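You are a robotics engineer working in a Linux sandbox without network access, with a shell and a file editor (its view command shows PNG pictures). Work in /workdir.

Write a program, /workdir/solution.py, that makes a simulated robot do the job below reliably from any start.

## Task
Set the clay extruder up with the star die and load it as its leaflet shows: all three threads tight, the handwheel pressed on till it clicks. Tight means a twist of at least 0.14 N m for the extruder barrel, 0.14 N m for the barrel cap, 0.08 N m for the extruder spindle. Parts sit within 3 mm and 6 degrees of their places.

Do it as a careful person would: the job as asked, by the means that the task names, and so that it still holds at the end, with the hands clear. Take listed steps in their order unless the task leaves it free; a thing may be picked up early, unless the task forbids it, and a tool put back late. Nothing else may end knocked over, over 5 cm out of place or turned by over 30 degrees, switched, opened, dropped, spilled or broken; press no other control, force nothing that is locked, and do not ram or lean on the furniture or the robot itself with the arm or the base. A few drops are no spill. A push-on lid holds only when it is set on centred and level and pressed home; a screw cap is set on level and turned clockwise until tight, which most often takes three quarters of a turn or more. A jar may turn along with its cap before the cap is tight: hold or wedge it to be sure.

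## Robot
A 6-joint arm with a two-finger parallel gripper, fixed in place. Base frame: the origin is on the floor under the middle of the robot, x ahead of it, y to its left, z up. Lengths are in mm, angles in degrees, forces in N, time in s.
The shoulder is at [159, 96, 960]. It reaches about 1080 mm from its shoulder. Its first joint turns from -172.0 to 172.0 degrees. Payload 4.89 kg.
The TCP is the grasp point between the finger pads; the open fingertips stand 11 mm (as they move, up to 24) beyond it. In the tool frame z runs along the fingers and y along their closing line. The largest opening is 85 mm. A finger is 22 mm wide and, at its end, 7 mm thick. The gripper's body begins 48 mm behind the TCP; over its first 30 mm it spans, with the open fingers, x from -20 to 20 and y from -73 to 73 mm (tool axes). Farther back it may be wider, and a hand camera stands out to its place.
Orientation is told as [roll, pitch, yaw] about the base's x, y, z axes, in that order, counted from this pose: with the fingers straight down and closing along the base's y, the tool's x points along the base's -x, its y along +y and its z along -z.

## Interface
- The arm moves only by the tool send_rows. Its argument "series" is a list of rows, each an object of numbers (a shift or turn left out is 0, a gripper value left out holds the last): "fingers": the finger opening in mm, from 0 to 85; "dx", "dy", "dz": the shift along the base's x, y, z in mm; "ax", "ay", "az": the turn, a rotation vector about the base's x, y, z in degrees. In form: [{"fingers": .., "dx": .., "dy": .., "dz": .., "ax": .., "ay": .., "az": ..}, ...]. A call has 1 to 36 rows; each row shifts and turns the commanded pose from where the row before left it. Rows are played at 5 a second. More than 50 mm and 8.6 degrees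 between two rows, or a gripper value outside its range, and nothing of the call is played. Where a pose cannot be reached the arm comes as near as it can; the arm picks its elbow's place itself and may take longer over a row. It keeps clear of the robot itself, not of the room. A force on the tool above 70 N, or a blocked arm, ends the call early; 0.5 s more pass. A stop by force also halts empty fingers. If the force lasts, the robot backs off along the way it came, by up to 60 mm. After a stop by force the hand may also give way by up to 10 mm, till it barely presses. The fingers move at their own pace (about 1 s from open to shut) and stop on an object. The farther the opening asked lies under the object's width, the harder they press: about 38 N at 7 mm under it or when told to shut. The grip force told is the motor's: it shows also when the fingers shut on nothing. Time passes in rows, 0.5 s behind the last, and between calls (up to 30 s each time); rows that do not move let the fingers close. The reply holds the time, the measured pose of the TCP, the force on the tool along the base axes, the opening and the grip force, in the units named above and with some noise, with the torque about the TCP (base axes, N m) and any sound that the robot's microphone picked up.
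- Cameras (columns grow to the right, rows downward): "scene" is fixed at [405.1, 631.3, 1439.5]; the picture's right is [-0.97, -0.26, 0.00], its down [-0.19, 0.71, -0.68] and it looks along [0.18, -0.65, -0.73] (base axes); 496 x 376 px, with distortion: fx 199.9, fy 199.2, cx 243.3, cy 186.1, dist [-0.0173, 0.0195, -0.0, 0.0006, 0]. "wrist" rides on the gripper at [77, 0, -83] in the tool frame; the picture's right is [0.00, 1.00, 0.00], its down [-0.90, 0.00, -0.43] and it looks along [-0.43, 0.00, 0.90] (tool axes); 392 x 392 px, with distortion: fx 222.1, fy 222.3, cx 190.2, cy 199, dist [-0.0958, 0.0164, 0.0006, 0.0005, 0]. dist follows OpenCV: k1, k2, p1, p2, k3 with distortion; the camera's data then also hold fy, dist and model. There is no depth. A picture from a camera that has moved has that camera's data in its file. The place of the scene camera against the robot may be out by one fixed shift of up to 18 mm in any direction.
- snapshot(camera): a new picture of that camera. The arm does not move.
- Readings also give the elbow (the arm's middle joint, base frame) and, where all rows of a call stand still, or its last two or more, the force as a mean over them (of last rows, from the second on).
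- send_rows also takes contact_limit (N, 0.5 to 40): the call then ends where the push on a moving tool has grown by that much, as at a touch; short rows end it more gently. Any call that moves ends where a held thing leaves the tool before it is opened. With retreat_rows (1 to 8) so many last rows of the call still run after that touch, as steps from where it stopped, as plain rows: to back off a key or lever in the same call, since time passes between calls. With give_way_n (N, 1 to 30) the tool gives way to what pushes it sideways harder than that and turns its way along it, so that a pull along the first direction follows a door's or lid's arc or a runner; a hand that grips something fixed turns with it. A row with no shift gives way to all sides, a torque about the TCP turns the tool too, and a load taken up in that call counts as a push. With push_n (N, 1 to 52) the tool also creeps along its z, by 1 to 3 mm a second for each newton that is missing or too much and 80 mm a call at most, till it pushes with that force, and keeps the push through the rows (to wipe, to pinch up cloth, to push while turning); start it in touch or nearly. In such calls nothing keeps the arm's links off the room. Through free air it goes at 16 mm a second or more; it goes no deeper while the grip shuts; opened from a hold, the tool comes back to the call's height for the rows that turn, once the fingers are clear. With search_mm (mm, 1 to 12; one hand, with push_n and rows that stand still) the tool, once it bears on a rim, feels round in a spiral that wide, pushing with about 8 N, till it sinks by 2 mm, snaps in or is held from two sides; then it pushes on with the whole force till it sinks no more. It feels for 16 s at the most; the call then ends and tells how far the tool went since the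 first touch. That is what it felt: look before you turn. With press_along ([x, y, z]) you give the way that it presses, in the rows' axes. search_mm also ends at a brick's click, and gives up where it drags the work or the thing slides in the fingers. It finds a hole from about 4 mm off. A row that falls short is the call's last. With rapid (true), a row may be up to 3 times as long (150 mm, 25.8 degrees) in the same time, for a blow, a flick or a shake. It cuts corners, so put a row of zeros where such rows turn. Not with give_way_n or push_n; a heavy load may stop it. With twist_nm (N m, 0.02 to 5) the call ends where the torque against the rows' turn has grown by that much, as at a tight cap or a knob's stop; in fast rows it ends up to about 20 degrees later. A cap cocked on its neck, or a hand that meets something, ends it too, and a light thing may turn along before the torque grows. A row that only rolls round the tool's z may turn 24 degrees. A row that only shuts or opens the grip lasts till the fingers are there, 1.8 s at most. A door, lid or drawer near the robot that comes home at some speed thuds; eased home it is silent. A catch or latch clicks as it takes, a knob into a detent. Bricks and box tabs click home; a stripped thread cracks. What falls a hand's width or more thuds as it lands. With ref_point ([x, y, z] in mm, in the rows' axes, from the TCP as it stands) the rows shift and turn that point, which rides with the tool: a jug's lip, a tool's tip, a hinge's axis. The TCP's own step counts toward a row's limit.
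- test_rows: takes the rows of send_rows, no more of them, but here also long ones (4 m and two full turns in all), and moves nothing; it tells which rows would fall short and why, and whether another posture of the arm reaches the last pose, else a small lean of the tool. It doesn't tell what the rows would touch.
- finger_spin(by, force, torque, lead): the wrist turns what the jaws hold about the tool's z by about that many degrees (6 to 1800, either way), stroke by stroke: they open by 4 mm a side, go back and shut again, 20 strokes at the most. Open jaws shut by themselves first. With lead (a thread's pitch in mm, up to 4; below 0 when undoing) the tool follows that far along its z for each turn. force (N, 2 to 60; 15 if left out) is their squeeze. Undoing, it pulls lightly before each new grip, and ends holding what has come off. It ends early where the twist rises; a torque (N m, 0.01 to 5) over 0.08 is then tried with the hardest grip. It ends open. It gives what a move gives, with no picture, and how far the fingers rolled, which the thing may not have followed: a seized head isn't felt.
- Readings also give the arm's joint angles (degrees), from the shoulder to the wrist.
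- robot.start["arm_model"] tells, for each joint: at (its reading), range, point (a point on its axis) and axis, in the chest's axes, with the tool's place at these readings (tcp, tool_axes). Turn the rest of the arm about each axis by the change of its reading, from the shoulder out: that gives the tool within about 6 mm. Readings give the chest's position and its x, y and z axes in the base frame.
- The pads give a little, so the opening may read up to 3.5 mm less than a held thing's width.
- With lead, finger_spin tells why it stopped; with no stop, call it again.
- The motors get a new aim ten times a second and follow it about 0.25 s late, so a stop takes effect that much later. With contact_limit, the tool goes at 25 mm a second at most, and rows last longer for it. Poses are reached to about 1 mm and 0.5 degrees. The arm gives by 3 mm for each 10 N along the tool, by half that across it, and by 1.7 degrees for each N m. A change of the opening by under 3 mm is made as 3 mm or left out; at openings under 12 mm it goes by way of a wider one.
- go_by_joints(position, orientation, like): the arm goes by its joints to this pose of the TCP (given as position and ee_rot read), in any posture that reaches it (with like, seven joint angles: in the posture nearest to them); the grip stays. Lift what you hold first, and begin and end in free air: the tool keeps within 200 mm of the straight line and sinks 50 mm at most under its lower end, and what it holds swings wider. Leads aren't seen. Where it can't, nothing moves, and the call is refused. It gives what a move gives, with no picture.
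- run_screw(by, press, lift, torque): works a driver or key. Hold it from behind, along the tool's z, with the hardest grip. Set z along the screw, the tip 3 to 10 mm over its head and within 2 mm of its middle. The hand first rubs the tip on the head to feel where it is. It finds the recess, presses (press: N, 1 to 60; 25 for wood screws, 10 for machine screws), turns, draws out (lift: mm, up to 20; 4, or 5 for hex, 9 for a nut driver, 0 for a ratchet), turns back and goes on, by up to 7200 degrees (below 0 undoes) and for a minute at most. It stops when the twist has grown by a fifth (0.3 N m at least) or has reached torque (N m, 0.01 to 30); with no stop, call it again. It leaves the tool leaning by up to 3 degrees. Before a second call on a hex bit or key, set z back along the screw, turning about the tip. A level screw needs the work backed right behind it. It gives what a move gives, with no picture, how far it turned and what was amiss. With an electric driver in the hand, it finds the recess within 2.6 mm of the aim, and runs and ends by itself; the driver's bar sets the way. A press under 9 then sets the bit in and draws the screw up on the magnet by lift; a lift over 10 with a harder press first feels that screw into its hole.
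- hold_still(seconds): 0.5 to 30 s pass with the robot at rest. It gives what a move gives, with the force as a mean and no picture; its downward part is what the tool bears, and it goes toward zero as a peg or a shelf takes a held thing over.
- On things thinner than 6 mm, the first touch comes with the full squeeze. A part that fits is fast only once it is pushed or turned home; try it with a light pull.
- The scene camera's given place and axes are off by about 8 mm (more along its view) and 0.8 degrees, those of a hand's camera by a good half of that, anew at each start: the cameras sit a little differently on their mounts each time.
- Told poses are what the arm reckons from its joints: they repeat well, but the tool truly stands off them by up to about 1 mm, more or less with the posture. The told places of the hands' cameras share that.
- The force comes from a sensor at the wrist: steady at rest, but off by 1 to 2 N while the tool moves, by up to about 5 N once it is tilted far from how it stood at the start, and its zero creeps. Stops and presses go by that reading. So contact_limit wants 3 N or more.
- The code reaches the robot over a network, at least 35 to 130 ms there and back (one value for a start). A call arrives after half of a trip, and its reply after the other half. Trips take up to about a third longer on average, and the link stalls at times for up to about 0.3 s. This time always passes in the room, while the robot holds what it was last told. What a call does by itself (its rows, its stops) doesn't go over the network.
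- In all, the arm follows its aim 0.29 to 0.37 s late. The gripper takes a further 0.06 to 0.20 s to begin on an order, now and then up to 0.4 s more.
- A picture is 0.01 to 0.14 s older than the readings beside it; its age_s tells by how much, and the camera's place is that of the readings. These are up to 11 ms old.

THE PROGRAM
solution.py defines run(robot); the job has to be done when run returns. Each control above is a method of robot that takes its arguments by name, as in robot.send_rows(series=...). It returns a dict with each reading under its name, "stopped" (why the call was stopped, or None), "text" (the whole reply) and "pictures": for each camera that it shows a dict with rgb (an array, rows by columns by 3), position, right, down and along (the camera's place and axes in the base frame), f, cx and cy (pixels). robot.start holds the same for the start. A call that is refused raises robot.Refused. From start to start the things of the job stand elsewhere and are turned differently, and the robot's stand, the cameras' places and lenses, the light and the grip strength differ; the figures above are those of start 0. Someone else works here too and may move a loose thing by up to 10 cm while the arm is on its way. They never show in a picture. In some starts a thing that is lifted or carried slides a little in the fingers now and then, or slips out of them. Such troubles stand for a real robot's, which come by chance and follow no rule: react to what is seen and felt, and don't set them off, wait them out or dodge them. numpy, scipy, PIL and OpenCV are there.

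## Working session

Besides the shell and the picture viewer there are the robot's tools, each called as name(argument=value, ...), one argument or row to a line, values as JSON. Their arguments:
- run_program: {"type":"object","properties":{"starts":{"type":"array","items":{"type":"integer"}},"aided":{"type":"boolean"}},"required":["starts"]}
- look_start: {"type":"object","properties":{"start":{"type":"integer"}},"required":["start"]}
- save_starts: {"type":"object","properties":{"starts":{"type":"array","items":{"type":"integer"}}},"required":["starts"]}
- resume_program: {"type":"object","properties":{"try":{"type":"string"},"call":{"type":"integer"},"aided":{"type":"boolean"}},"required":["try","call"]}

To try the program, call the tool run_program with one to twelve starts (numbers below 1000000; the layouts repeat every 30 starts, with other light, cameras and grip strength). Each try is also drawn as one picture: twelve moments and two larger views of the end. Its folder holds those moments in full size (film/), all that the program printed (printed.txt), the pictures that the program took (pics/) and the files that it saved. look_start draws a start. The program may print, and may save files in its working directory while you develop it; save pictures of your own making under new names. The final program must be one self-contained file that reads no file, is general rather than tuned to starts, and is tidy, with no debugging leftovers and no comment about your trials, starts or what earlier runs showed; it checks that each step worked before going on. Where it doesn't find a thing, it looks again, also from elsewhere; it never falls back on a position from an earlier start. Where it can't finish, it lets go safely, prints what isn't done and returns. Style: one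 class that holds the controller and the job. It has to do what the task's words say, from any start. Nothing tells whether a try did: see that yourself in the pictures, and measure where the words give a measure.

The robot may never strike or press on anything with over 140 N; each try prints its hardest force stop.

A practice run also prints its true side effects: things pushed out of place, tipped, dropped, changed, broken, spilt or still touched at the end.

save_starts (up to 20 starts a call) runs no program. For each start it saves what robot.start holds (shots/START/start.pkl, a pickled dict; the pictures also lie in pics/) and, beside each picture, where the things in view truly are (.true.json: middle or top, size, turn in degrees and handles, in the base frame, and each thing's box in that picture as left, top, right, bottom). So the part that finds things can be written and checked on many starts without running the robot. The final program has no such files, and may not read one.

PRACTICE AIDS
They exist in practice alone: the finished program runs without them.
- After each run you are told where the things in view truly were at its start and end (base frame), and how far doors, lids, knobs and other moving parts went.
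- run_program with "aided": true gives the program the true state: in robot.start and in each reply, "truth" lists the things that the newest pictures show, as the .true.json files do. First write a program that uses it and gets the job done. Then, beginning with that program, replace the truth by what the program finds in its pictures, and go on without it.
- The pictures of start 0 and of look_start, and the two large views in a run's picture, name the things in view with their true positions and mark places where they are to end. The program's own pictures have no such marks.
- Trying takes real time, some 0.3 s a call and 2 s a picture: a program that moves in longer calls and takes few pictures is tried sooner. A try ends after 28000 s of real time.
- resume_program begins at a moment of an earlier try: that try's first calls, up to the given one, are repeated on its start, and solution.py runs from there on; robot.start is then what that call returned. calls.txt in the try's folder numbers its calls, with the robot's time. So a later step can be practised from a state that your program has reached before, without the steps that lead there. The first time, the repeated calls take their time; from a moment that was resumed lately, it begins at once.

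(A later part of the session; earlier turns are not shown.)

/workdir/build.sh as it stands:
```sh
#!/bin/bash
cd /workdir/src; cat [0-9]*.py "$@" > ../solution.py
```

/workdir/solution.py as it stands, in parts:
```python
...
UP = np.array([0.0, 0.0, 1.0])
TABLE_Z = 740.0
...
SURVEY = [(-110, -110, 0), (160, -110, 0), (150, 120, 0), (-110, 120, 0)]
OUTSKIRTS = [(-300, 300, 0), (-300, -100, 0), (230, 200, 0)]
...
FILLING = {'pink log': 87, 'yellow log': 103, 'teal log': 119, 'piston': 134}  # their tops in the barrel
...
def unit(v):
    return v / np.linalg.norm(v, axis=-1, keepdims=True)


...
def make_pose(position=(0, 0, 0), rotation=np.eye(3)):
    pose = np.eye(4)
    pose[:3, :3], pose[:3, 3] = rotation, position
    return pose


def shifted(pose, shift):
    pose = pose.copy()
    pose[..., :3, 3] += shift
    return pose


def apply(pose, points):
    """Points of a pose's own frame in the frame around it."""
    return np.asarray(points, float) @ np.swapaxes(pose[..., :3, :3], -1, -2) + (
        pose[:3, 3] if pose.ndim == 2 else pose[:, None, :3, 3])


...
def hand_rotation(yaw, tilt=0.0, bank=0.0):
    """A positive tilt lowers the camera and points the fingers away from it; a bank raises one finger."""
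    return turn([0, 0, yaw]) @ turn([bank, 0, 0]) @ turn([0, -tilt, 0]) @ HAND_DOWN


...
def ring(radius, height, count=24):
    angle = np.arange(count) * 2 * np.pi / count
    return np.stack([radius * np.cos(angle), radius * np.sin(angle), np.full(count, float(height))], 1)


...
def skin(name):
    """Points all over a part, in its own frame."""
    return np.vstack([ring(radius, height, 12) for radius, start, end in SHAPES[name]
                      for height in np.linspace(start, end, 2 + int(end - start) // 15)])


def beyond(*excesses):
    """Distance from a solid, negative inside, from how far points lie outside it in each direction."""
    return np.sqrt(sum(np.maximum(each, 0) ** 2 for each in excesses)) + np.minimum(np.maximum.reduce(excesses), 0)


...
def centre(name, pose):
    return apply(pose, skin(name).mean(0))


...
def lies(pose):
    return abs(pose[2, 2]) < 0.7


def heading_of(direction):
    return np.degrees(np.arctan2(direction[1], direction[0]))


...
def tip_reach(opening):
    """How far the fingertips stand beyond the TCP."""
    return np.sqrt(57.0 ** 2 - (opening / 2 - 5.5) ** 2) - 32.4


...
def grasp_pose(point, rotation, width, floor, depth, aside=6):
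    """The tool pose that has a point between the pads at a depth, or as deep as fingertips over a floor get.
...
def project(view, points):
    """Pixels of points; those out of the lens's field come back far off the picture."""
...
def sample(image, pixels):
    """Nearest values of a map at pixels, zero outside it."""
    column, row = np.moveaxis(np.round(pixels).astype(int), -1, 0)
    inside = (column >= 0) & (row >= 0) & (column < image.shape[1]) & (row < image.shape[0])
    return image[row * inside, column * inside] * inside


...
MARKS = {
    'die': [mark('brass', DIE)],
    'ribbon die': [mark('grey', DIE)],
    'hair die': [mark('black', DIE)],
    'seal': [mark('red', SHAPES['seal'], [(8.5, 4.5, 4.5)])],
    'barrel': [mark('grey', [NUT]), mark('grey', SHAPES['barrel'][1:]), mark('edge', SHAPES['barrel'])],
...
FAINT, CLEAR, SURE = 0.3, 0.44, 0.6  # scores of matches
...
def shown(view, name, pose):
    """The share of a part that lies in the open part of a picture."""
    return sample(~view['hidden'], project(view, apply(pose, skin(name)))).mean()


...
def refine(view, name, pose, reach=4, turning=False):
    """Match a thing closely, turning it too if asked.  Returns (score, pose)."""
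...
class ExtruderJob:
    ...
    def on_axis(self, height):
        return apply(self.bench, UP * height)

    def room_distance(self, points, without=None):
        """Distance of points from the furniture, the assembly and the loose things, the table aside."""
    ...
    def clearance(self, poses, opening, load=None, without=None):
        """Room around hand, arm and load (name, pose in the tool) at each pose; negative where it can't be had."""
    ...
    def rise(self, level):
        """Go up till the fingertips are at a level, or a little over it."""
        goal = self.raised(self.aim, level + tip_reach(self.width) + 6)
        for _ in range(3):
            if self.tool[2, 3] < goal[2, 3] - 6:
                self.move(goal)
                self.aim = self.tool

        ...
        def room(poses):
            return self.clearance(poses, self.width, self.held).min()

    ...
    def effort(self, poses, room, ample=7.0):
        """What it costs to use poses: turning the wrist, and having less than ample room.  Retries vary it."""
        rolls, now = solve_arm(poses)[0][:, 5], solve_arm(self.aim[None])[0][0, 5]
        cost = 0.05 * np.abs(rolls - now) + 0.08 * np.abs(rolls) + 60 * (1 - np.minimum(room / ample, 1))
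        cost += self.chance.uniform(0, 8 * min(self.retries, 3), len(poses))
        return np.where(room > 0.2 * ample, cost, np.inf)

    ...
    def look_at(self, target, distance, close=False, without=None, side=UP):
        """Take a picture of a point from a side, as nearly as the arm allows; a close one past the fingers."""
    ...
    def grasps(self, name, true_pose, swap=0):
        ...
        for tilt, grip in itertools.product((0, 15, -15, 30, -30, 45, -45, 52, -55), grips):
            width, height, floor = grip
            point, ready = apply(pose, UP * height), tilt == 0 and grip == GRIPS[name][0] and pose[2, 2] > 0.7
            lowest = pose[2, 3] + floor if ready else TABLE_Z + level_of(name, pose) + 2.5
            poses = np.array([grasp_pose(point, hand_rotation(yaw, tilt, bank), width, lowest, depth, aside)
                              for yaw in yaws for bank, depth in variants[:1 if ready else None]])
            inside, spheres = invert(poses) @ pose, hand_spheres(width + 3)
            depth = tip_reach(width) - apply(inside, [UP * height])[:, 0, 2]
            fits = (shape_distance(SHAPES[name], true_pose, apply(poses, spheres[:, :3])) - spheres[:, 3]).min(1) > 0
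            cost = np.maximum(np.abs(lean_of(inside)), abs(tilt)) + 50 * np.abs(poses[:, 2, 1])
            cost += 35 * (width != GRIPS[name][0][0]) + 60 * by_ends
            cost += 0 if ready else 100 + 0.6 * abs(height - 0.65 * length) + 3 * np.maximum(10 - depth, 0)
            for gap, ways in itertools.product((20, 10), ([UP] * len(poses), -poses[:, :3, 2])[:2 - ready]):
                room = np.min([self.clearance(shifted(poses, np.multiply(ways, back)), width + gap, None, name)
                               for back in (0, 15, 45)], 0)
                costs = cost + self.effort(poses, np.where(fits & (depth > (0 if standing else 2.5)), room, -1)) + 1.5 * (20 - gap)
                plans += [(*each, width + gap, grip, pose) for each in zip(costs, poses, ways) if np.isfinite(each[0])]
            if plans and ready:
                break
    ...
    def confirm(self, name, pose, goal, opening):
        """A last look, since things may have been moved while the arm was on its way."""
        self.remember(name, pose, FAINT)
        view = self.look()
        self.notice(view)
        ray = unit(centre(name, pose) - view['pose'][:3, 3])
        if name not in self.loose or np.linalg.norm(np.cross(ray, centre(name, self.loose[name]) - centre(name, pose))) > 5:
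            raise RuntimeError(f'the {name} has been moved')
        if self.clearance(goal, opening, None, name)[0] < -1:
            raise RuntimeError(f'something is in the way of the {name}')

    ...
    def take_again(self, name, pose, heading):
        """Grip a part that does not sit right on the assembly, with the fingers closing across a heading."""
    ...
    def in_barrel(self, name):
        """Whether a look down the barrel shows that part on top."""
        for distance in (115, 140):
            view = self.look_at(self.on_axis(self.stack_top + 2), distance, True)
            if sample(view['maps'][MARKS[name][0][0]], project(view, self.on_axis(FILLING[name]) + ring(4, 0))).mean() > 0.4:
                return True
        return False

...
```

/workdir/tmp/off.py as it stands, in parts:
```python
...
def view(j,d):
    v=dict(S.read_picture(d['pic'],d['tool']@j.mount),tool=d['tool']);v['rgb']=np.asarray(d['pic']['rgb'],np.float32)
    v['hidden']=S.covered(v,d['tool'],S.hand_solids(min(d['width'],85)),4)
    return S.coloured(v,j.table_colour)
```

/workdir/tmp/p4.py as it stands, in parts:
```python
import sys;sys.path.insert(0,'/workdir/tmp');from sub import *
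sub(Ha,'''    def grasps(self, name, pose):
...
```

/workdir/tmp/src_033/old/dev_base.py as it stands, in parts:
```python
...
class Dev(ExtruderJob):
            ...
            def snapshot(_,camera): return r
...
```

```bash
cd /workdir; cat > tmp/p5.py <<'EOF'
import sys;sys.path.insert(0,'/workdir/tmp');from sub import *
sub(Mo,'''        """What it costs to use poses: turning the wrist, and having less than ample room.  Retries vary it."""''','''        """What it costs to use poses: turning the wrist, and having less than ample room.  Retries are less choosy."""''')
sub(Mo,"np.where(room > 0.2 * ample, cost, np.inf)","np.where(room > 0.2 * ample * (self.retries < 2), cost, np.inf)")
EOF
python tmp/p5.py; ./build.sh; cat > tmp/lint.py <<'EOF'
import ast,re,collections
s=open('/workdir/solution.py').read();t=ast.parse(s)
names=[n.name for n in ast.walk(t) if isinstance(n,(ast.FunctionDef,ast.ClassDef))]
for n in t.body:
    if isinstance(n,ast.Assign): names+=[x.id for y in n.targets for x in ast.walk(y) if isinstance(x,ast.Name)]
names+=re.findall(r'self\.(\w+)',s)
c=collections.Counter(re.findall(r'\w+',s))
print('unused',sorted({n for n in names if c[n]<2}))
for f in ast.walk(t):
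    if isinstance(f,ast.FunctionDef):
        ld={x.id for x in ast.walk(f) if isinstance(x,ast.Name) and isinstance(x.ctx,ast.Load)}
        st={x.id for x in ast.walk(f) if isinstance(x,ast.Name) and isinstance(x.ctx,ast.Store)}|{a.arg for a in f.args.args}
        if st-ld-{'_','self'}: print(f.name,st-ld-{'_','self'})
print('lines',s.count('\n'),'long',[(i+1,len(l)) for i,l in enumerate(s.split('\n')) if len(l)>124])
print([w for w in ('open(','pickle','truth','os.','time.') if w in s])
EOF
python tmp/lint.py
```

```text
unused ['__init__']
lines 1429 long [(225, 126), (769, 132), (910, 127), (942, 128), (970, 126), (1002, 137), (1020, 131), (1095, 129), (1104, 129), (1295, 125)]
[]
```

```bash
cd /workdir; awk 'length>120{print NR": "length": "$0}' solution.py
```

```text
151: 121:     return np.min([beyond(off_axis - radius, np.maximum(start - along, along - end)) for radius, start, end in shape], 0)
225: 126:     return [grasp_pose(apply(pose, UP * height), hand_rotation(heading_of(pose[:3, 2]) + yaw, tilt), width, TABLE_Z + 2.5, 10)
254: 121:     centres = [wrist, wrist - 25 * z, (wrist + bend) / 2, bend, bend - 25 * link, (bend + end) / 2, end, end - 25 * side]
563: 121:         score = sum(weight * sample(mask, project(view, apply(poses, points))).mean(1) for points, mask, weight in marks)
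769: 132:             if room(across) < wanted or self.held and apply(across @ self.held[1], skin(self.held[0]))[..., 2].min() < TABLE_Z + 20:
853: 124:         for roll, height, back in ((-150, 30, 77), (-90, 35, 0), (-60, 130, 77), (30, 30, 77), (90, 35, 0), (120, 130, 77)):
910: 127:         return [(score, pose) for score, pose in fits if score > FAINT and shown(tops[level_of(name, pose)], name, pose) > 0.5]
942: 128:         if name not in self.loose or np.linalg.norm(centre(name, self.loose[name]) - spot) > (60 if name in self.upset else 15):
970: 126:                 if name in self.loose and (self.scores[name] > CLEAR and self.retries < 3 or count > len(SURVEY + OUTSKIRTS)):
985: 124:                 found = refine(self.look_at(mouth[:3, 3], 300), 'block', make_pose(mouth[:3, 3], self.bench[:3, :3]), 90)[1]
1002: 137:         yaws = heading_of(pose[:3, 0 if standing else 2]) + np.arange(0, 360, 180 if not standing else 60 if name == 'handwheel' else 10)
1020: 131:                 costs = cost + self.effort(poses, np.where(fits & (depth > (0 if standing else 2.5)), room, -1)) + 1.5 * (20 - gap)
1057: 121:         poses = np.array([make_pose(top - way / 4 * lies(pose) - each[:, 2] * tip_reach(0), each) for each in rotations])
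1073: 124:         if name not in self.loose or np.linalg.norm(np.cross(ray, centre(name, self.loose[name]) - centre(name, pose))) > 5:
1095: 129:         room = np.sum([np.minimum(self.clearance(shifted(np.array([self.aim] * len(ways)), ways * up), self.width, self.held), 5)
1104: 129:         return np.array([make_pose(spot - rotation @ self.held[1][:3, 3], rotation) for spot in spots for rotation in rotations])
1149: 124:         costs += 0.04 * np.linalg.norm(spots - self.aim[:3, 3], axis=1) - np.minimum(self.room_distance(spots + UP * 5), 80)
1236: 124:         goals = np.array([grasp_pose(apply(pose, UP * height), hand_rotation(heading + half), width, pose[2, 3] + floor, 17)
1295: 125:             if sample(view['maps'][MARKS[name][0][0]], project(view, self.on_axis(FILLING[name]) + ring(4, 0))).mean() > 0.4:
1332: 124:         self.take_again(name, make_pose(self.on_axis(foot - 1.5) + offset + 6 * leaning * unit(offset)), heading_of(offset))
```

```bash
cd /workdir; cat > tmp/p6.py <<'EOF'
import sys;sys.path.insert(0,'/workdir/tmp');from sub import *
sub(H,"    return np.min([beyond(off_axis - radius, np.maximum(start - along, along - end)) for radius, start, end in shape], 0)",
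"    return np.min([beyond(off_axis - radius, np.maximum(start - along, along - end))\n                   for radius, start, end in shape], 0)")
sub(H,'''    return [grasp_pose(apply(pose, UP * height), hand_rotation(heading_of(pose[:3, 2]) + yaw, tilt), width, TABLE_Z + 2.5, 10)
''','''    point, heading = apply(pose, UP * height), heading_of(pose[:3, 2])
    return [grasp_pose(point, hand_rotation(heading + yaw, tilt), width, TABLE_Z + 2.5, 10)
''')
sub(H,'''bend - 25 * link, (bend + end) / 2, end, end - 25 * side]
    centres += [end + (top''','''bend - 25 * link, (bend + end) / 2, end]
    centres += [end - 25 * side] + [end + (top''')
sub(V,"project(view, apply(poses, points))).mean(1) for points, mask, weight in marks)","project(view, apply(poses, points))).mean(1)\n                    for points, mask, weight in marks)")
sub(Mo,'''            if room(across) < wanted or self.held and apply(across @ self.held[1], skin(self.held[0]))[..., 2].min() < TABLE_Z + 20:
''','''            too_low = self.held and apply(across @ self.held[1], skin(self.held[0]))[..., 2].min() < TABLE_Z + 20
            if too_low or room(across) < wanted:
''')
sub(L,"(-60, 130, 77), (30, 30, 77), (90, 35, 0), (120, 130, 77)):","(-60, 130, 77),\n                                   (30, 30, 77), (90, 35, 0), (120, 130, 77)):")
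sub(L,"for score, pose in fits if score > FAINT and shown(","for score, pose in fits\n                if score > FAINT and shown(")
sub(L,'''        if name not in self.loose or np.linalg.norm(centre(name, self.loose[name]) - spot) > (60 if name in self.upset else 15):
''','''        allowed = 60 if name in self.upset else 15
        if name not in self.loose or np.linalg.norm(centre(name, self.loose[name]) - spot) > allowed:
''')
sub(L,'''            for _ in range(3):
                if name in self.loose and (self.scores[name] > CLEAR and self.retries < 3 or count > len(SURVEY + OUTSKIRTS)):
''','''            looked_over = count > len(SURVEY + OUTSKIRTS)
            for _ in range(3):
                if name in self.loose and (looked_over or self.scores[name] > CLEAR and self.retries < 3):
''')
sub(L,'''                found = refine(self.look_at(mouth[:3, 3], 300), 'block', make_pose(mouth[:3, 3], self.bench[:3, :3]), 90)[1]
''','''                view = self.look_at(mouth[:3, 3], 300)
                found = refine(view, 'block', make_pose(mouth[:3, 3], self.bench[:3, :3]), 90)[1]
''')
sub(Ha,'''        yaws = heading_of(pose[:3, 0 if standing else 2]) + np.arange(0, 360, 180 if not standing else 60 if name == 'handwheel' else 10)
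''','''        yaw_step = 180 if not standing else 60 if name == 'handwheel' else 10
        yaws = heading_of(pose[:3, 0 if standing else 2]) + np.arange(0, 360, yaw_step)
''')
sub(Ha,'''.min(1) > 0
            cost = np.maximum''','''.min(1) > 0
            fits &= depth > (0 if standing else 2.5)
            cost = np.maximum''')
sub(Ha,"np.where(fits & (depth > (0 if standing else 2.5)), room, -1))","np.where(fits, room, -1))")
sub(Ha,'''        poses = np.array([make_pose(top - way / 4 * lies(pose) - each[:, 2] * tip_reach(0), each) for each in rotations])
''','''        touch = top - way / 4 * lies(pose)
        poses = np.array([make_pose(touch - each[:, 2] * tip_reach(0), each) for each in rotations])
''')
sub(Ha,'''        ray = unit(centre(name, pose) - view['pose'][:3, 3])
        if name not in self.loose or np.linalg.norm(np.cross(ray, centre(name, self.loose[name]) - centre(name, pose))) > 5:
''','''        spot = centre(name, pose)
        ray = unit(spot - view['pose'][:3, 3])
        if name not in self.loose or np.linalg.norm(np.cross(ray, centre(name, self.loose[name]) - spot)) > 5:
''')
sub(Ha,'''        room = np.sum([np.minimum(self.clearance(shifted(np.array([self.aim] * len(ways)), ways * up), self.width, self.held), 5)
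''','''        starts = np.array([self.aim] * len(ways))
        room = np.sum([np.minimum(self.clearance(shifted(starts, ways * up), self.width, self.held), 5)
''')
sub(Ha,"self.held[1][:3, 3], rotation) for spot in spots for rotation in rotations])","self.held[1][:3, 3], rotation)\n                         for spot in spots for rotation in rotations])")
sub(Ha,"axis=1) - np.minimum(self.room_distance(spots + UP * 5), 80)","axis=1)\n        costs -= np.minimum(self.room_distance(spots + UP * 5), 80)")
sub(J,'''        goals = np.array([grasp_pose(apply(pose, UP * height), hand_rotation(heading + half), width, pose[2, 3] + floor, 17)
                          for half in (0, 180)])
''','''        point, lowest = apply(pose, UP * height), pose[2, 3] + floor
        goals = np.array([grasp_pose(point, hand_rotation(heading + yaw), width, lowest, 17) for yaw in (0, 180)])
''')
sub(J,'''        for distance in (115, 140):
''','''        top, colour = self.on_axis(FILLING[name]) + ring(4, 0), MARKS[name][0][0]
        for distance in (115, 140):
''')
sub(J,"sample(view['maps'][MARKS[name][0][0]], project(view, self.on_axis(FILLING[name]) + ring(4, 0))).mean()","sample(view['maps'][colour], project(view, top)).mean()")
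sub(J,'''        self.take_again(name, make_pose(self.on_axis(foot - 1.5) + offset + 6 * leaning * unit(offset)), heading_of(offset))
''','''        place = self.on_axis(foot - 1.5) + offset + 6 * leaning * unit(offset)
        self.take_again(name, make_pose(place), heading_of(offset))
''')
EOF
python tmp/p6.py; ./build.sh; awk 'length>120{print NR": "length}' solution.py; python tmp/lint.py; cp solution.py tmp/final_a.py
```

```text
unused ['__init__']
lines 1447 long []
[]
```

run_program(
  starts=[200,201,202,203,204,205,206,207,208,209],
)

```text
start 200: the program ran to its end; ended at 1075 s after 348 calls; force stops 0; side effects: none; picture: runs/038_start200/film.png
truly, at the start (base frame, mm): star die middle [600.0, 182.0, 746.0], turned -148.0 degrees; nylon seal middle [931.0, 240.0, 744.0], turned -152.0 degrees; pink clay log middle [680.0, 304.0, 748.0], turned 106.0 degrees; yellow clay log middle [632.0, 100.0, 748.0], turned -17.0 degrees; teal clay log middle [792.0, 442.0, 748.0], turned 130.0 degrees; white piston middle [857.0, -79.0, 747.0], turned 9.0 degrees; extruder barrel middle [765.0, 93.0, 760.0], turned 147.0 degrees; barrel cap middle [933.0, 154.0, 750.0], turned -38.0 degrees; extruder spindle middle [675.0, 207.0, 753.0], turned -81.0 degrees; red handwheel middle [846.0, 20.0, 750.0], turned 134.0 degrees; clay tub strip middle [461.0, 426.0, 755.0], turned -45.0 degrees; purple lid middle [408.0, 373.0, 746.0], turned -45.0 degrees; red lid middle [460.0, 321.0, 746.0], turned -45.0 degrees; blue lid middle [356.0, 424.0, 746.0], turned -45.0 degrees; green lid middle [511.0, 269.0, 746.0], turned -45.0 degrees; wooden tray middle [652.0, 482.0, 752.0], turned -45.0 degrees
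truly, at the end (base frame, mm): extruder barrel middle [804.0, 168.0, 835.0], turned -6.0 degrees; barrel cap middle [804.0, 168.0, 880.0], turned -3.0 degrees; extruder spindle middle [804.0, 168.0, 906.0], turned -136.0 degrees; red handwheel middle [804.0, 168.0, 939.0], turned 75.0 degrees; spindle block middle [917.0, 69.0, 758.0], turned -45.0 degrees; ribbon die middle [853.0, 309.0, 746.0], turned -45.0 degrees; hair die middle [769.0, 394.0, 746.0], turned -45.0 degrees; extruder leaflet middle [1074.0, 383.0, 873.0], turned -45.0 degrees; green lid middle [511.0, 269.0, 746.0], turned -45.0 degrees
The extruder is set up and loaded.

start 201: the program ran to its end; ended at 1267 s after 407 calls; force stops 0; side effects: none; picture: runs/038_start201/film.png
truly, at the start (base frame, mm): star die middle [933.0, 150.0, 746.0], turned 73.0 degrees; nylon seal middle [694.0, 105.0, 744.0], turned 60.0 degrees; pink clay log middle [671.0, 163.0, 748.0], turned -144.0 degrees; yellow clay log middle [805.0, 104.0, 748.0], turned 144.0 degrees; teal clay log middle [840.0, 309.0, 748.0], turned 174.0 degrees; extruder barrel middle [907.0, -78.0, 760.0], turned 147.0 degrees; barrel cap middle [980.0, 227.0, 750.0], turned -48.0 degrees; extruder spindle middle [770.0, 41.0, 753.0], turned -160.0 degrees; red handwheel middle [839.0, 219.0, 750.0], turned 52.0 degrees; green lid middle [547.0, 234.0, 746.0], turned -45.0 degrees; red lid middle [495.0, 286.0, 746.0], turned -45.0 degrees; purple lid middle [443.0, 337.0, 746.0], turned -45.0 degrees; clay tub strip middle [496.0, 390.0, 755.0], turned -45.0 degrees; blue lid middle [392.0, 389.0, 746.0], turned -45.0 degrees; wooden tray middle [687.0, 447.0, 752.0], turned -45.0 degrees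; hair die middle [804.0, 359.0, 746.0], turned -45.0 degrees
truly, at the end (base frame, mm): extruder barrel middle [839.0, 132.0, 835.0], turned 8.0 degrees; barrel cap middle [839.0, 132.0, 880.0], turned -28.0 degrees; extruder spindle middle [839.0, 132.0, 906.0], turned -56.0 degrees; red handwheel middle [839.0, 132.0, 939.0], turned -45.0 degrees; spindle block middle [953.0, 33.0, 758.0], turned -45.0 degrees; ribbon die middle [889.0, 274.0, 746.0], turned -45.0 degrees; hair die middle [804.0, 359.0, 746.0], turned -45.0 degrees; extruder leaflet middle [1079.0, 347.0, 873.0], turned -41.0 degrees; green lid middle [547.0, 234.0, 746.0], turned -45.0 degrees
Trouble: the barrel has been moved.
The extruder is set up and loaded.

start 202: the program ran to its end; ended at 1553 s after 515 calls; force stops 0; side effects: none; picture: runs/038_start202/film.png
truly, at the start (base frame, mm): star die middle [564.0, 222.0, 746.0], turned 74.0 degrees; nylon seal middle [866.0, 254.0, 744.0], turned -159.0 degrees; pink clay log middle [560.0, 439.0, 748.0], turned -25.0 degrees; yellow clay log middle [532.0, 532.0, 748.0], turned -59.0 degrees; teal clay log middle [593.0, 326.0, 748.0], turned -170.0 degrees; white piston middle [504.0, 458.0, 747.0], turned -58.0 degrees; extruder barrel middle [692.0, 440.0, 760.0], turned -20.0 degrees; barrel cap middle [833.0, 540.0, 750.0], turned 8.0 degrees; extruder spindle middle [724.0, 569.0, 753.0], turned 73.0 degrees; red handwheel middle [743.0, 310.0, 750.0], turned -1.0 degrees; clay tub strip middle [225.0, 327.0, 755.0], turned 0.0 degrees; wooden tray middle [320.0, 502.0, 752.0], turned 0.0 degrees; red lid middle [298.0, 252.0, 746.0], turned 0.0 degrees; purple lid middle [225.0, 252.0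, 746.0], turned 0.0 degrees; green lid middle [371.0, 252.0, 746.0], turned 0.0 degrees; blue lid middle [152.0, 252.0, 746.0], turned 0.0 degrees
truly, at the end (base frame, mm): nylon seal middle [650.0, 387.0, 807.0], turned -168.0 degrees; extruder barrel middle [650.0, 387.0, 835.0], turned -119.0 degrees; barrel cap middle [650.0, 387.0, 880.0], turned 38.0 degrees; red handwheel middle [650.0, 387.0, 939.0], turned 0.0 degrees; spindle block middle [800.0, 397.0, 758.0], turned 0.0 degrees; ribbon die middle [585.0, 522.0, 746.0], turned 0.0 degrees; hair die middle [465.0, 522.0, 746.0], turned 0.0 degrees; extruder leaflet middle [648.0, 730.0, 873.0], turned -1.0 degrees; green lid middle [371.0, 252.0, 746.0], turned 0.0 degrees
Trouble: the yellow log slipped out of the fingers.
Trouble: the fingers did not close on the teal log.
Trouble: the spindle slipped out of the fingers.
The extruder is set up and loaded.

start 203: the program ran to its end; ended at 1226 s after 390 calls; force stops 0; side effects: none; picture: runs/038_start203/film.png
truly, at the start (base frame, mm): star die middle [486.0, 81.0, 746.0], turned -106.0 degrees; nylon seal middle [741.0, -158.0, 744.0], turned 73.0 degrees; pink clay log middle [789.0, 175.0, 748.0], turned -80.0 degrees; yellow clay log middle [704.0, 306.0, 748.0], turned -144.0 degrees; teal clay log middle [694.0, 185.0, 748.0], turned 37.0 degrees; white piston middle [528.0, -7.0, 747.0], turned -37.0 degrees; extruder barrel middle [917.0, 60.0, 760.0], turned 14.0 degrees; barrel cap middle [806.0, 104.0, 750.0], turned -168.0 degrees; extruder spindle middle [642.0, -30.0, 753.0], turned 146.0 degrees; red handwheel middle [622.0, 211.0, 750.0], turned 29.0 degrees; spindle block middle [776.0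, -2.0, 758.0], turned -45.0 degrees
truly, at the end (base frame, mm): nylon seal middle [663.0, 97.0, 807.0], turned 53.0 degrees; extruder barrel middle [663.0, 97.0, 835.0], turned 133.0 degrees; barrel cap middle [663.0, 97.0, 880.0], turned -137.0 degrees; extruder spindle middle [663.0, 97.0, 906.0], turned -139.0 degrees; red handwheel middle [663.0, 97.0, 939.0], turned 15.0 degrees; spindle block middle [776.0, -2.0, 758.0], turned -45.0 degrees; ribbon die middle [712.0, 239.0, 746.0], turned -45.0 degrees; hair die middle [627.0, 323.0, 746.0], turned -45.0 degrees; extruder leaflet middle [930.0, 308.0, 873.0], turned -45.0 degrees; green lid middle [370.0, 199.0, 746.0], turned -45.0 degrees
Trouble: the barrel slipped out of the fingers.
Trouble: the teal log has been moved.
The extruder is set up and loaded.

start 204: the program ran to its end; ended at 1518 s after 517 calls; force stops 0; side effects: none; picture: runs/038_start204/film.png
truly, at the start (base frame, mm): star die middle [653.0, 152.0, 746.0], turned -59.0 degrees; nylon seal middle [1012.0, -5.0, 744.0], turned -141.0 degrees; pink clay log middle [931.0, -85.0, 748.0], turned -33.0 degrees; yellow clay log middle [794.0, 205.0, 748.0], turned 29.0 degrees; teal clay log middle [725.0, 197.0, 748.0], turned -89.0 degrees; white piston middle [1014.0, 107.0, 747.0], turned 133.0 degrees; extruder barrel middle [746.0, 47.0, 760.0], turned -32.0 degrees; barrel cap middle [1080.0, 42.0, 750.0], turned 100.0 degrees; extruder spindle middle [871.0, 24.0, 753.0], turned -149.0 degrees; red handwheel middle [913.0, 120.0, 750.0], turned 54.0 degrees
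truly, at the end (base frame, mm): extruder barrel middle [804.0, 97.0, 835.0], turned -129.0 degrees; barrel cap middle [804.0, 97.0, 880.0], turned 115.0 degrees; extruder spindle middle [804.0, 97.0, 906.0], turned 34.0 degrees; red handwheel middle [804.0, 97.0, 939.0], turned 75.0 degrees; spindle block middle [917.0, -3.0, 758.0], turned -45.0 degrees; ribbon die middle [853.0, 238.0, 746.0], turned -45.0 degrees; hair die middle [769.0, 323.0, 746.0], turned -45.0 degrees; extruder leaflet middle [1060.0, 294.0, 873.0], turned -39.0 degrees; green lid middle [511.0, 199.0, 746.0], turned -45.0 degrees
Trouble: the spindle slipped out of the fingers.
Trouble: the spindle slipped out of the fingers.
Trouble: the spindle slipped out of the fingers.
The extruder is set up and loaded.

start 205: the program ran to its end; ended at 1107 s after 355 calls; force stops 0; side effects: none; picture: runs/038_start205/film.png
truly, at the start (base frame, mm): star die middle [777.0, 89.0, 746.0], turned -69.0 degrees; nylon seal middle [700.0, 166.0, 744.0], turned -97.0 degrees; pink clay log middle [485.0, 96.0, 748.0], turned -55.0 degrees; yellow clay log middle [604.0, 144.0, 748.0], turned -40.0 degrees; teal clay log middle [750.0, 289.0, 748.0], turned 103.0 degrees; white piston middle [578.0, -46.0, 747.0], turned -63.0 degrees; extruder barrel middle [917.0, 19.0, 760.0], turned -121.0 degrees; barrel cap middle [519.0, 39.0, 750.0], turned -156.0 degrees; extruder spindle middle [661.0, -73.0, 753.0], turned 119.0 degrees; red handwheel middle [629.0, 36.0, 750.0], turned -174.0 degrees; green lid middle [405.0, 164.0, 746.0], turned -45.0 degrees
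truly, at the end (base frame, mm): nylon seal middle [697.0, 62.0, 807.0], turned -146.0 degrees; pink clay log middle [697.0, 61.0, 819.0], turned -34.0 degrees; yellow clay log middle [698.0, 62.0, 835.0], turned -24.0 degrees; teal clay log middle [698.0, 62.0, 851.0], turned 124.0 degrees; extruder barrel middle [698.0, 62.0, 835.0], turned 105.0 degrees; barrel cap middle [698.0, 62.0, 880.0], turned -106.0 degrees; extruder spindle middle [698.0, 62.0, 906.0], turned -139.0 degrees; red handwheel middle [698.0, 62.0, 939.0], turned -105.0 degrees; spindle block middle [811.0, -37.0, 758.0], turned -45.0 degrees; ribbon die middle [747.0, 203.0, 746.0], turned -45.0 degrees; hair die middle [662.0, 288.0, 746.0], turned -45.0 degrees; extruder leaflet middle [944.0, 295.0, 873.0], turned -43.0 degrees; green lid middle [405.0, 164.0, 746.0], turned -45.0 degrees
The extruder is set up and loaded.

start 206: the program ran to its end; ended at 1280 s after 412 calls; force stops 0; side effects: none; picture: runs/038_start206/film.png
truly, at the start (base frame, mm): star die middle [638.0, 208.0, 746.0], turned -125.0 degrees; nylon seal middle [961.0, -72.0, 744.0], turned -143.0 degrees; pink clay log middle [681.0, 30.0, 748.0], turned 1.0 degrees; yellow clay log middle [789.0, -193.0, 748.0], turned -116.0 degrees; teal clay log middle [704.0, -36.0, 748.0], turned 23.0 degrees; white piston middle [730.0, -130.0, 747.0], turned -20.0 degrees; extruder barrel middle [916.0, 49.0, 760.0], turned -50.0 degrees; barrel cap middle [763.0, -52.0, 750.0], turned 130.0 degrees; extruder spindle middle [607.0, 27.0, 753.0], turned -22.0 degrees; red handwheel middle [940.0, 140.0, 750.0], turned -161.0 degrees
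truly, at the end (base frame, mm): nylon seal middle [769.0, 62.0, 807.0], turned 151.0 degrees; pink clay log middle [769.0, 62.0, 819.0], turned 38.0 degrees; yellow clay log middle [768.0, 62.0, 835.0], turned -91.0 degrees; teal clay log middle [768.0, 62.0, 851.0], turned 74.0 degrees; extruder barrel middle [769.0, 62.0, 835.0], turned -106.0 degrees; barrel cap middle [769.0, 62.0, 880.0], turned -160.0 degrees; extruder spindle middle [769.0, 62.0, 906.0], turned 118.0 degrees; red handwheel middle [769.0, 62.0, 939.0], turned -164.0 degrees; spindle block middle [882.0, -37.0, 758.0], turned -45.0 degrees; ribbon die middle [818.0, 203.0, 746.0], turned -45.0 degrees; hair die middle [733.0, 288.0, 746.0], turned -45.0 degrees; extruder leaflet middle [1036.0, 273.0, 873.0], turned -45.0 degrees; green lid middle [476.0, 164.0, 746.0], turned -45.0 degrees
Trouble: the fingers did not close on the seal.
Trouble: the fingers did not close on the seal.
The extruder is set up and loaded.

start 207: the program ran to its end; ended at 1176 s after 370 calls; force stops 0; side effects: none; picture: runs/038_start207/film.png
truly, at the start (base frame, mm): star die middle [663.0, 147.0, 746.0], turned -82.0 degrees; nylon seal middle [906.0, -39.0, 744.0], turned -74.0 degrees; pink clay log middle [497.0, 58.0, 748.0], turned 42.0 degrees; yellow clay log middle [829.0, 17.0, 748.0], turned -159.0 degrees; teal clay log middle [829.0, 135.0, 748.0], turned 133.0 degrees; white piston middle [789.0, -167.0, 747.0], turned 175.0 degrees; extruder barrel middle [956.0, -90.0, 760.0], turned 69.0 degrees; barrel cap middle [583.0, 67.0, 750.0], turned 86.0 degrees; extruder spindle middle [702.0, -165.0, 753.0], turned -66.0 degrees; red handwheel middle [801.0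, 71.0, 750.0], turned 44.0 degrees; spindle block middle [846.0, -72.0, 758.0], turned -45.0 degrees
truly, at the end (base frame, mm): nylon seal middle [733.0, 26.0, 807.0], turned -16.0 degrees; extruder barrel middle [733.0, 26.0, 835.0], turned 120.0 degrees; barrel cap middle [733.0, 26.0, 880.0], turned 116.0 degrees; extruder spindle middle [733.0, 26.0, 906.0], turned 114.0 degrees; red handwheel middle [733.0, 26.0, 939.0], turned 15.0 degrees; spindle block middle [846.0, -73.0, 758.0], turned -45.0 degrees; ribbon die middle [783.0, 168.0, 746.0], turned -45.0 degrees; hair die middle [698.0, 253.0, 746.0], turned -45.0 degrees; extruder leaflet middle [986.0, 221.0, 873.0], turned -45.0 degrees; green lid middle [440.0, 128.0, 746.0], turned -45.0 degrees
The extruder is set up and loaded.

start 208: the program ran to its end; ended at 1220 s after 387 calls; force stops 0; side effects: none; picture: runs/038_start208/film.png
truly, at the start (base frame, mm): star die middle [735.0, 141.0, 746.0], turned -13.0 degrees; nylon seal middle [854.0, -59.0, 744.0], turned -36.0 degrees; pink clay log middle [448.0, 162.0, 748.0], turned -60.0 degrees; yellow clay log middle [733.0, 64.0, 748.0], turned -145.0 degrees; teal clay log middle [585.0, 219.0, 748.0], turned 9.0 degrees; white piston middle [636.0, -45.0, 747.0], turned 42.0 degrees; extruder barrel middle [537.0, -81.0, 760.0], turned -15.0 degrees; barrel cap middle [690.0, 101.0, 750.0], turned -136.0 degrees; extruder spindle middle [674.0, -17.0, 753.0], turned 127.0 degrees; red handwheel middle [542.0, 50.0, 750.0], turned 79.0 degrees; spindle block middle [740.0, -37.0, 758.0], turned -45.0 degrees; ribbon die middle [677.0, 203.0, 746.0], turned -45.0 degrees; hair die middle [592.0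, 288.0, 746.0], turned -45.0 degrees; extruder leaflet middle [895.0, 268.0, 873.0], turned -42.0 degrees; green lid middle [334.0, 163.0, 746.0], turned -45.0 degrees
truly, at the end (base frame, mm): nylon seal middle [628.0, 62.0, 807.0], turned -56.0 degrees; extruder barrel middle [627.0, 62.0, 835.0], turned -136.0 degrees; barrel cap middle [627.0, 62.0, 880.0], turned -176.0 degrees; extruder spindle middle [627.0, 62.0, 906.0], turned -156.0 degrees; red handwheel middle [627.0, 62.0, 939.0], turned 15.0 degrees; spindle block middle [740.0, -37.0, 758.0], turned -45.0 degrees; ribbon die middle [677.0, 203.0, 746.0], turned -45.0 degrees; hair die middle [592.0, 288.0, 746.0], turned -45.0 degrees; extruder leaflet middle [895.0, 268.0, 873.0], turned -42.0 degrees; green lid middle [334.0, 163.0, 746.0], turned -45.0 degrees
The extruder is set up and loaded.

start 209: the program ran to its end; ended at 1070 s after 347 calls; force stops 0; side effects: none; picture: runs/038_start209/film.png
truly, at the start (base frame, mm): star die middle [694.0, 219.0, 746.0], turned 126.0 degrees; nylon seal middle [664.0, -173.0, 744.0], turned 16.0 degrees; pink clay log middle [459.0, 12.0, 748.0], turned 119.0 degrees; yellow clay log middle [492.0, 75.0, 748.0], turned -55.0 degrees; teal clay log middle [714.0, 78.0, 748.0], turned 91.0 degrees; white piston middle [648.0, 163.0, 747.0], turned 123.0 degrees; extruder barrel middle [613.0, -60.0, 760.0], turned 172.0 degrees; barrel cap middle [889.0, 14.0, 750.0], turned 146.0 degrees; extruder spindle middle [799.0, -171.0, 753.0], turned 4.0 degrees; red handwheel middle [861.0, -109.0, 750.0], turned -29.0 degrees
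truly, at the end (base frame, mm): nylon seal middle [662.0, 26.0, 807.0], turned 17.0 degrees; pink clay log middle [662.0, 26.0, 819.0], turned 174.0 degrees; yellow clay log middle [662.0, 27.0, 835.0], turned -26.0 degrees; teal clay log middle [662.0, 27.0, 851.0], turned -135.0 degrees; extruder barrel middle [663.0, 26.0, 835.0], turned 20.0 degrees; barrel cap middle [663.0, 26.0, 880.0], turned -173.0 degrees; extruder spindle middle [663.0, 26.0, 906.0], turned 70.0 degrees; red handwheel middle [663.0, 26.0, 939.0], turned 15.0 degrees; spindle block middle [776.0, -73.0, 758.0], turned -45.0 degrees; ribbon die middle [712.0, 168.0, 746.0], turned -45.0 degrees; hair die middle [627.0, 253.0, 746.0], turned -45.0 degrees; extruder leaflet middle [927.0, 217.0, 873.0], turned -46.0 degrees; green lid middle [370.0, 128.0, 746.0], turned -45.0 degrees
The extruder is set up and loaded.
```

```bash
cd /workdir; ls runs/038_start206 runs/038_start206/film; ls runs/038_start206/pics | head -8; sed -n '1,6p;70,100p' runs/038_start206/calls.txt | cut -c1-220
```

```text
runs/038_start206:
calls.txt
film
film.png
pics
printed.txt
solution.py

runs/038_start206/film:
00_0s.png
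01_38s.png
02_75s.png
03_114s.png
04_171s.png
05_256s.png
06_316s.png
07_436s.png
08_707s.png
09_969s.png
10_1147s.png
11_1280s.png
000_scene.json
000_scene.png
000_wrist.json
000_wrist.png
001_scene.json
001_scene.png
004_wrist.json
004_wrist.png
1 0.1 s snapshot
2 5.8 s send_rows
3 5.9 s snapshot
4 10.7 s send_rows
5 10.8 s snapshot
6 14.5 s send_rows
70 186.4 s snapshot
71 196.4 s send_rows
72 197.8 s send_rows
73 199.4 s send_rows
74 199.5 s snapshot
75 204.1 s send_rows
76 207.0 s send_rows
77 208.3 s send_rows
78 209.7 s send_rows
79 211.9 s send_rows
80 219.2 s send_rows
81 219.3 s snapshot
82 224.4 s send_rows
83 224.5 s snapshot
84 230.6 s send_rows
85 230.7 s snapshot
86 237.8 s send_rows
87 237.9 s snapshot
88 246.3 s send_rows
89 246.4 s snapshot
90 255.9 s send_rows
91 257.6 s send_rows
92 257.7 s snapshot
93 261.9 s send_rows
94 264.9 s send_rows
95 266.5 s send_rows
96 269.5 s send_rows
97 276.4 s send_rows
98 278.0 s send_rows
99 279.4 s send_rows
100 280.8 s send_rows
```

View /workdir/runs/038_start206/film.png

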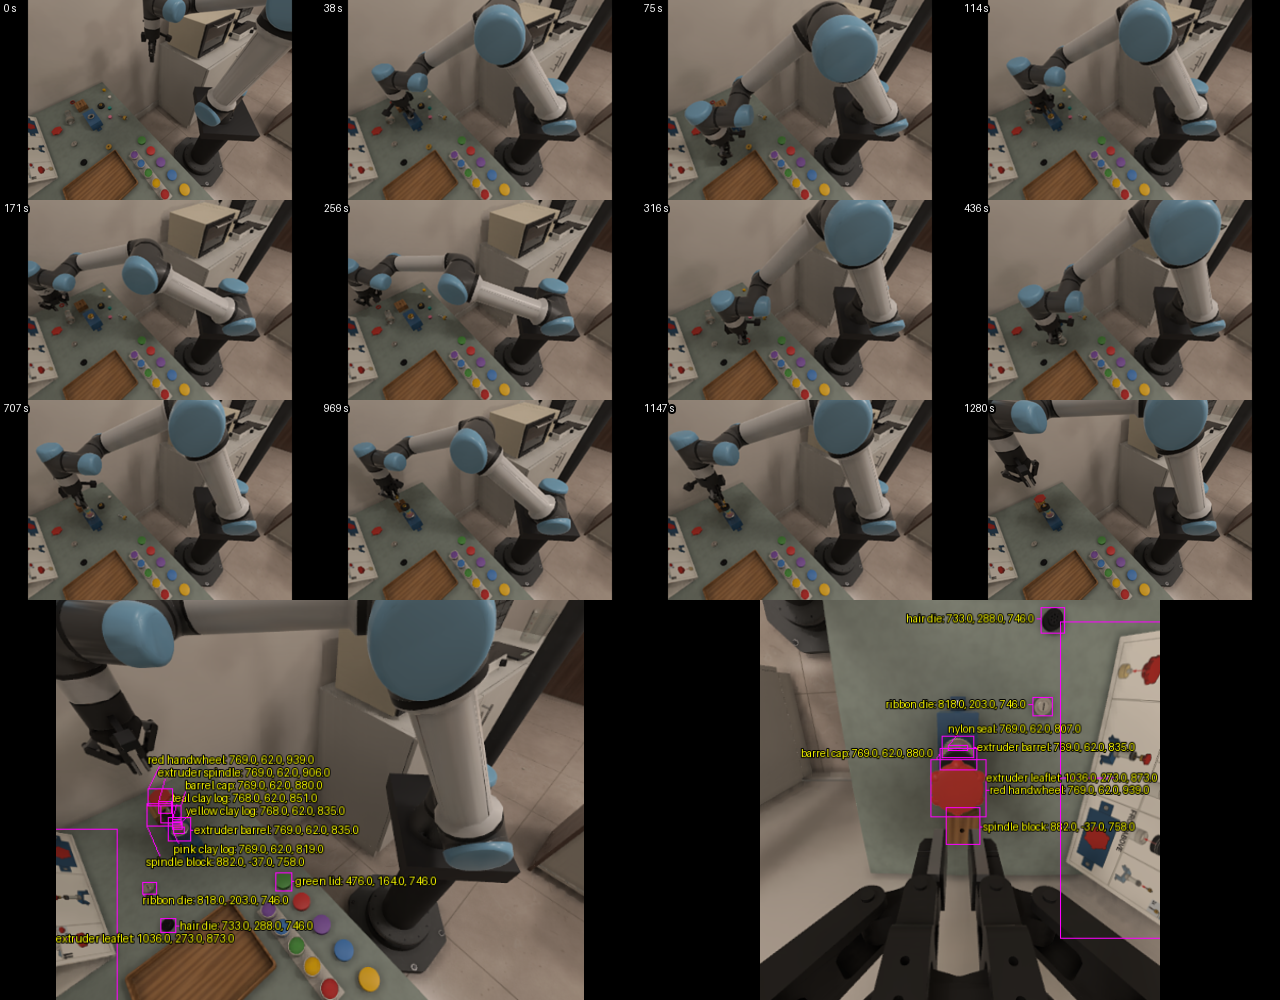

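```bash
cd /workdir; cat > solution.py <<'EOF'
def run(robot):
    print(robot.start['text'][:600])
    r=robot.snapshot(camera='wrist')
    for t in r['truth']:
        if 'seal' in t['name']: print(t)
EOF
cd runs/038_start206/pics; ls | grep png | sed -n 18,34p | tr '\n' ' '
```

```text
073_wrist.png 082_wrist.png 084_wrist.png 087_wrist.png 089_wrist.png 092_wrist.png 097_wrist.png 106_wrist.png 108_wrist.png 110_wrist.png 113_wrist.png 115_wrist.png 119_wrist.png 134_wrist.png 136_wrist.png 139_wrist.png 141_wrist.png 
```

resume_program(
  try="038_start206",
  call=77,
  aided=true,
)

```text
start 206: the program ran to its end; ended at 209 s after 1 calls; force stops 0; side effects: none; picture: runs/039_start206/film.png
truly, at the start (base frame, mm): star die middle [638.0, 208.0, 746.0], turned -125.0 degrees; nylon seal middle [961.0, -72.0, 744.0], turned -143.0 degrees; pink clay log middle [681.0, 30.0, 748.0], turned 1.0 degrees; yellow clay log middle [789.0, -193.0, 748.0], turned -116.0 degrees; teal clay log middle [704.0, -36.0, 748.0], turned 23.0 degrees; white piston middle [730.0, -130.0, 747.0], turned -20.0 degrees; extruder barrel middle [916.0, 49.0, 760.0], turned -50.0 degrees; barrel cap middle [763.0, -52.0, 750.0], turned 130.0 degrees; extruder spindle middle [607.0, 27.0, 753.0], turned -22.0 degrees; red handwheel middle [940.0, 140.0, 750.0], turned -161.0 degrees
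truly, at the end (base frame, mm): star die middle [769.0, 62.0, 799.0], turned -144.0 degrees; nylon seal middle [1023.0, -37.0, 744.0], turned -140.0 degrees; pink clay log middle [681.0, 30.0, 748.0], turned 1.0 degrees; yellow clay log middle [789.0, -193.0, 748.0], turned -116.0 degrees; teal clay log middle [704.0, -36.0, 748.0], turned 23.0 degrees; white piston middle [730.0, -130.0, 747.0], turned -20.0 degrees; extruder barrel middle [916.0, 49.0, 760.0], turned -50.0 degrees; barrel cap middle [763.0, -52.0, 750.0], turned 130.0 degrees; extruder spindle middle [607.0, 27.0, 753.0], turned -22.0 degrees; red handwheel middle [940.0, 140.0, 750.0], turned -161.0 degrees; spindle block middle [882.0, -37.0, 758.0], turned -45.0 degrees; extruder leaflet middle [1036.0, 273.0, 873.0], turned -45.0 degrees; ribbon die middle [818.0, 203.0, 746.0], turned -45.0 degrees; hair die middle [733.0, 288.0, 746.0], turned -45.0 degrees
time_s: 208.3
position: [1015.1, -42.6, 770.8]
ee_rot: [-0.2, -14.9, -50.0]
force: [-0.8, -0.2, 1.7]
mean force: [-0.35, 0.13, 0.8]
torque: [-0.05, -0.12, 0.01]
width: 18.4
grip_force: 0.1
joint angles: [-8.1, 80.3, 0.0, 16.5, 107.9, 100.0, 41.0]
elbow: [475.9, -51.9, 1032.0]
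joints allow a turn about the tool's z of: [130.0, -210.0]
chest position: [-0.0, 0.1, 959.8]
chest axes: [[1.0, 0.0, 0.0001], [0.0, 1.0, 0.0], [-0.0001, 0.0, 1.0]]
stopped in row 1: the held thing left the tool; the commanded pose is now the measured one
{'name': 'nylon seal', 'centre': [1023.0, -37.0, 744.0], 'size': [28.0, 28.0, 9.0], 'yaw': -140.0, 'tilt': 0, 'foot_top_z': [740.0, 749.0]}
```

```bash
cd /workdir; cp tmp/final_a.py solution.py
```

```text
(no output)
```

```bash
cd /workdir; cat > solution.py <<'EOF'
def run(robot):
    print(robot.start['text'][:330])
    for w in (36,30,27,24,18):
        r=robot.send_rows(series=[{'fingers':w}]);print(w,r['position'],r['force'],r['width'],r['stopped'])
EOF
```

```text
(no output)
```

resume_program(
  try="038_start206",
  call=76,
  aided=true,
)

```text
start 206: the program ran to its end; ended at 214 s after 5 calls; force stops 0; side effects: press seal is still touched; picture: runs/040_start206/film.png
truly, at the start (base frame, mm): star die middle [638.0, 208.0, 746.0], turned -125.0 degrees; nylon seal middle [961.0, -72.0, 744.0], turned -143.0 degrees; pink clay log middle [681.0, 30.0, 748.0], turned 1.0 degrees; yellow clay log middle [789.0, -193.0, 748.0], turned -116.0 degrees; teal clay log middle [704.0, -36.0, 748.0], turned 23.0 degrees; white piston middle [730.0, -130.0, 747.0], turned -20.0 degrees; extruder barrel middle [916.0, 49.0, 760.0], turned -50.0 degrees; barrel cap middle [763.0, -52.0, 750.0], turned 130.0 degrees; extruder spindle middle [607.0, 27.0, 753.0], turned -22.0 degrees; red handwheel middle [940.0, 140.0, 750.0], turned -161.0 degrees
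truly, at the end (base frame, mm): star die middle [769.0, 62.0, 799.0], turned -144.0 degrees; nylon seal middle [1021.0, -41.0, 744.0], turned -140.0 degrees; pink clay log middle [681.0, 30.0, 748.0], turned 1.0 degrees; yellow clay log middle [789.0, -193.0, 748.0], turned -116.0 degrees; teal clay log middle [704.0, -36.0, 748.0], turned 23.0 degrees; white piston middle [730.0, -130.0, 747.0], turned -20.0 degrees; extruder barrel middle [916.0, 49.0, 760.0], turned -50.0 degrees; barrel cap middle [763.0, -52.0, 750.0], turned 130.0 degrees; extruder spindle middle [607.0, 27.0, 753.0], turned -22.0 degrees; red handwheel middle [940.0, 140.0, 750.0], turned -161.0 degrees; spindle block middle [882.0, -37.0, 758.0], turned -45.0 degrees; extruder leaflet middle [1036.0, 273.0, 873.0], turned -45.0 degrees; ribbon die middle [818.0, 203.0, 746.0], turned -45.0 degrees; hair die middle [733.0, 288.0, 746.0], turned -45.0 degrees
time_s: 207.0
position: [1015.1, -42.5, 769.4]
ee_rot: [-0.2, -14.9, -50.0]
force: [-0.2, 0.2, -0.5]
mean force: [-0.09, 0.28, -0.56]
torque: [-0.06, -0.06, 0.02]
width: 48.4
grip_force: 0.1
joint angles: [-8.0, 80.4, 0.0, 16.5, 107.9, 100.1, 41.0]
elbow: [475.9, -51.9, 1031.0]
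joints allow a turn about the tool's z of: [130.0, 
36 [1015.1, -42.5, 769.5] [-0.1, 0.6, -0.7] 36.4 None
30 [1015.2, -42.5, 769.6] [-0.1, 0.2, -0.4] 30.4 None
27 [1015.2, -42.6, 769.6] [-0.2, 0.3, -0.7] 28.1 None
24 [1015.4, -41.7, 774.0] [0.0, 1.2, 1.6] 22.9 stopped in row 1: the held thing left the tool; the commanded pose is now the measured one
18 [1015.4, -41.9, 774.5] [-0.7, 0.6, 2.4] 17.6 None
```

```bash
cd /workdir; cp tmp/final_a.py solution.py
```

```text
(no output)
```

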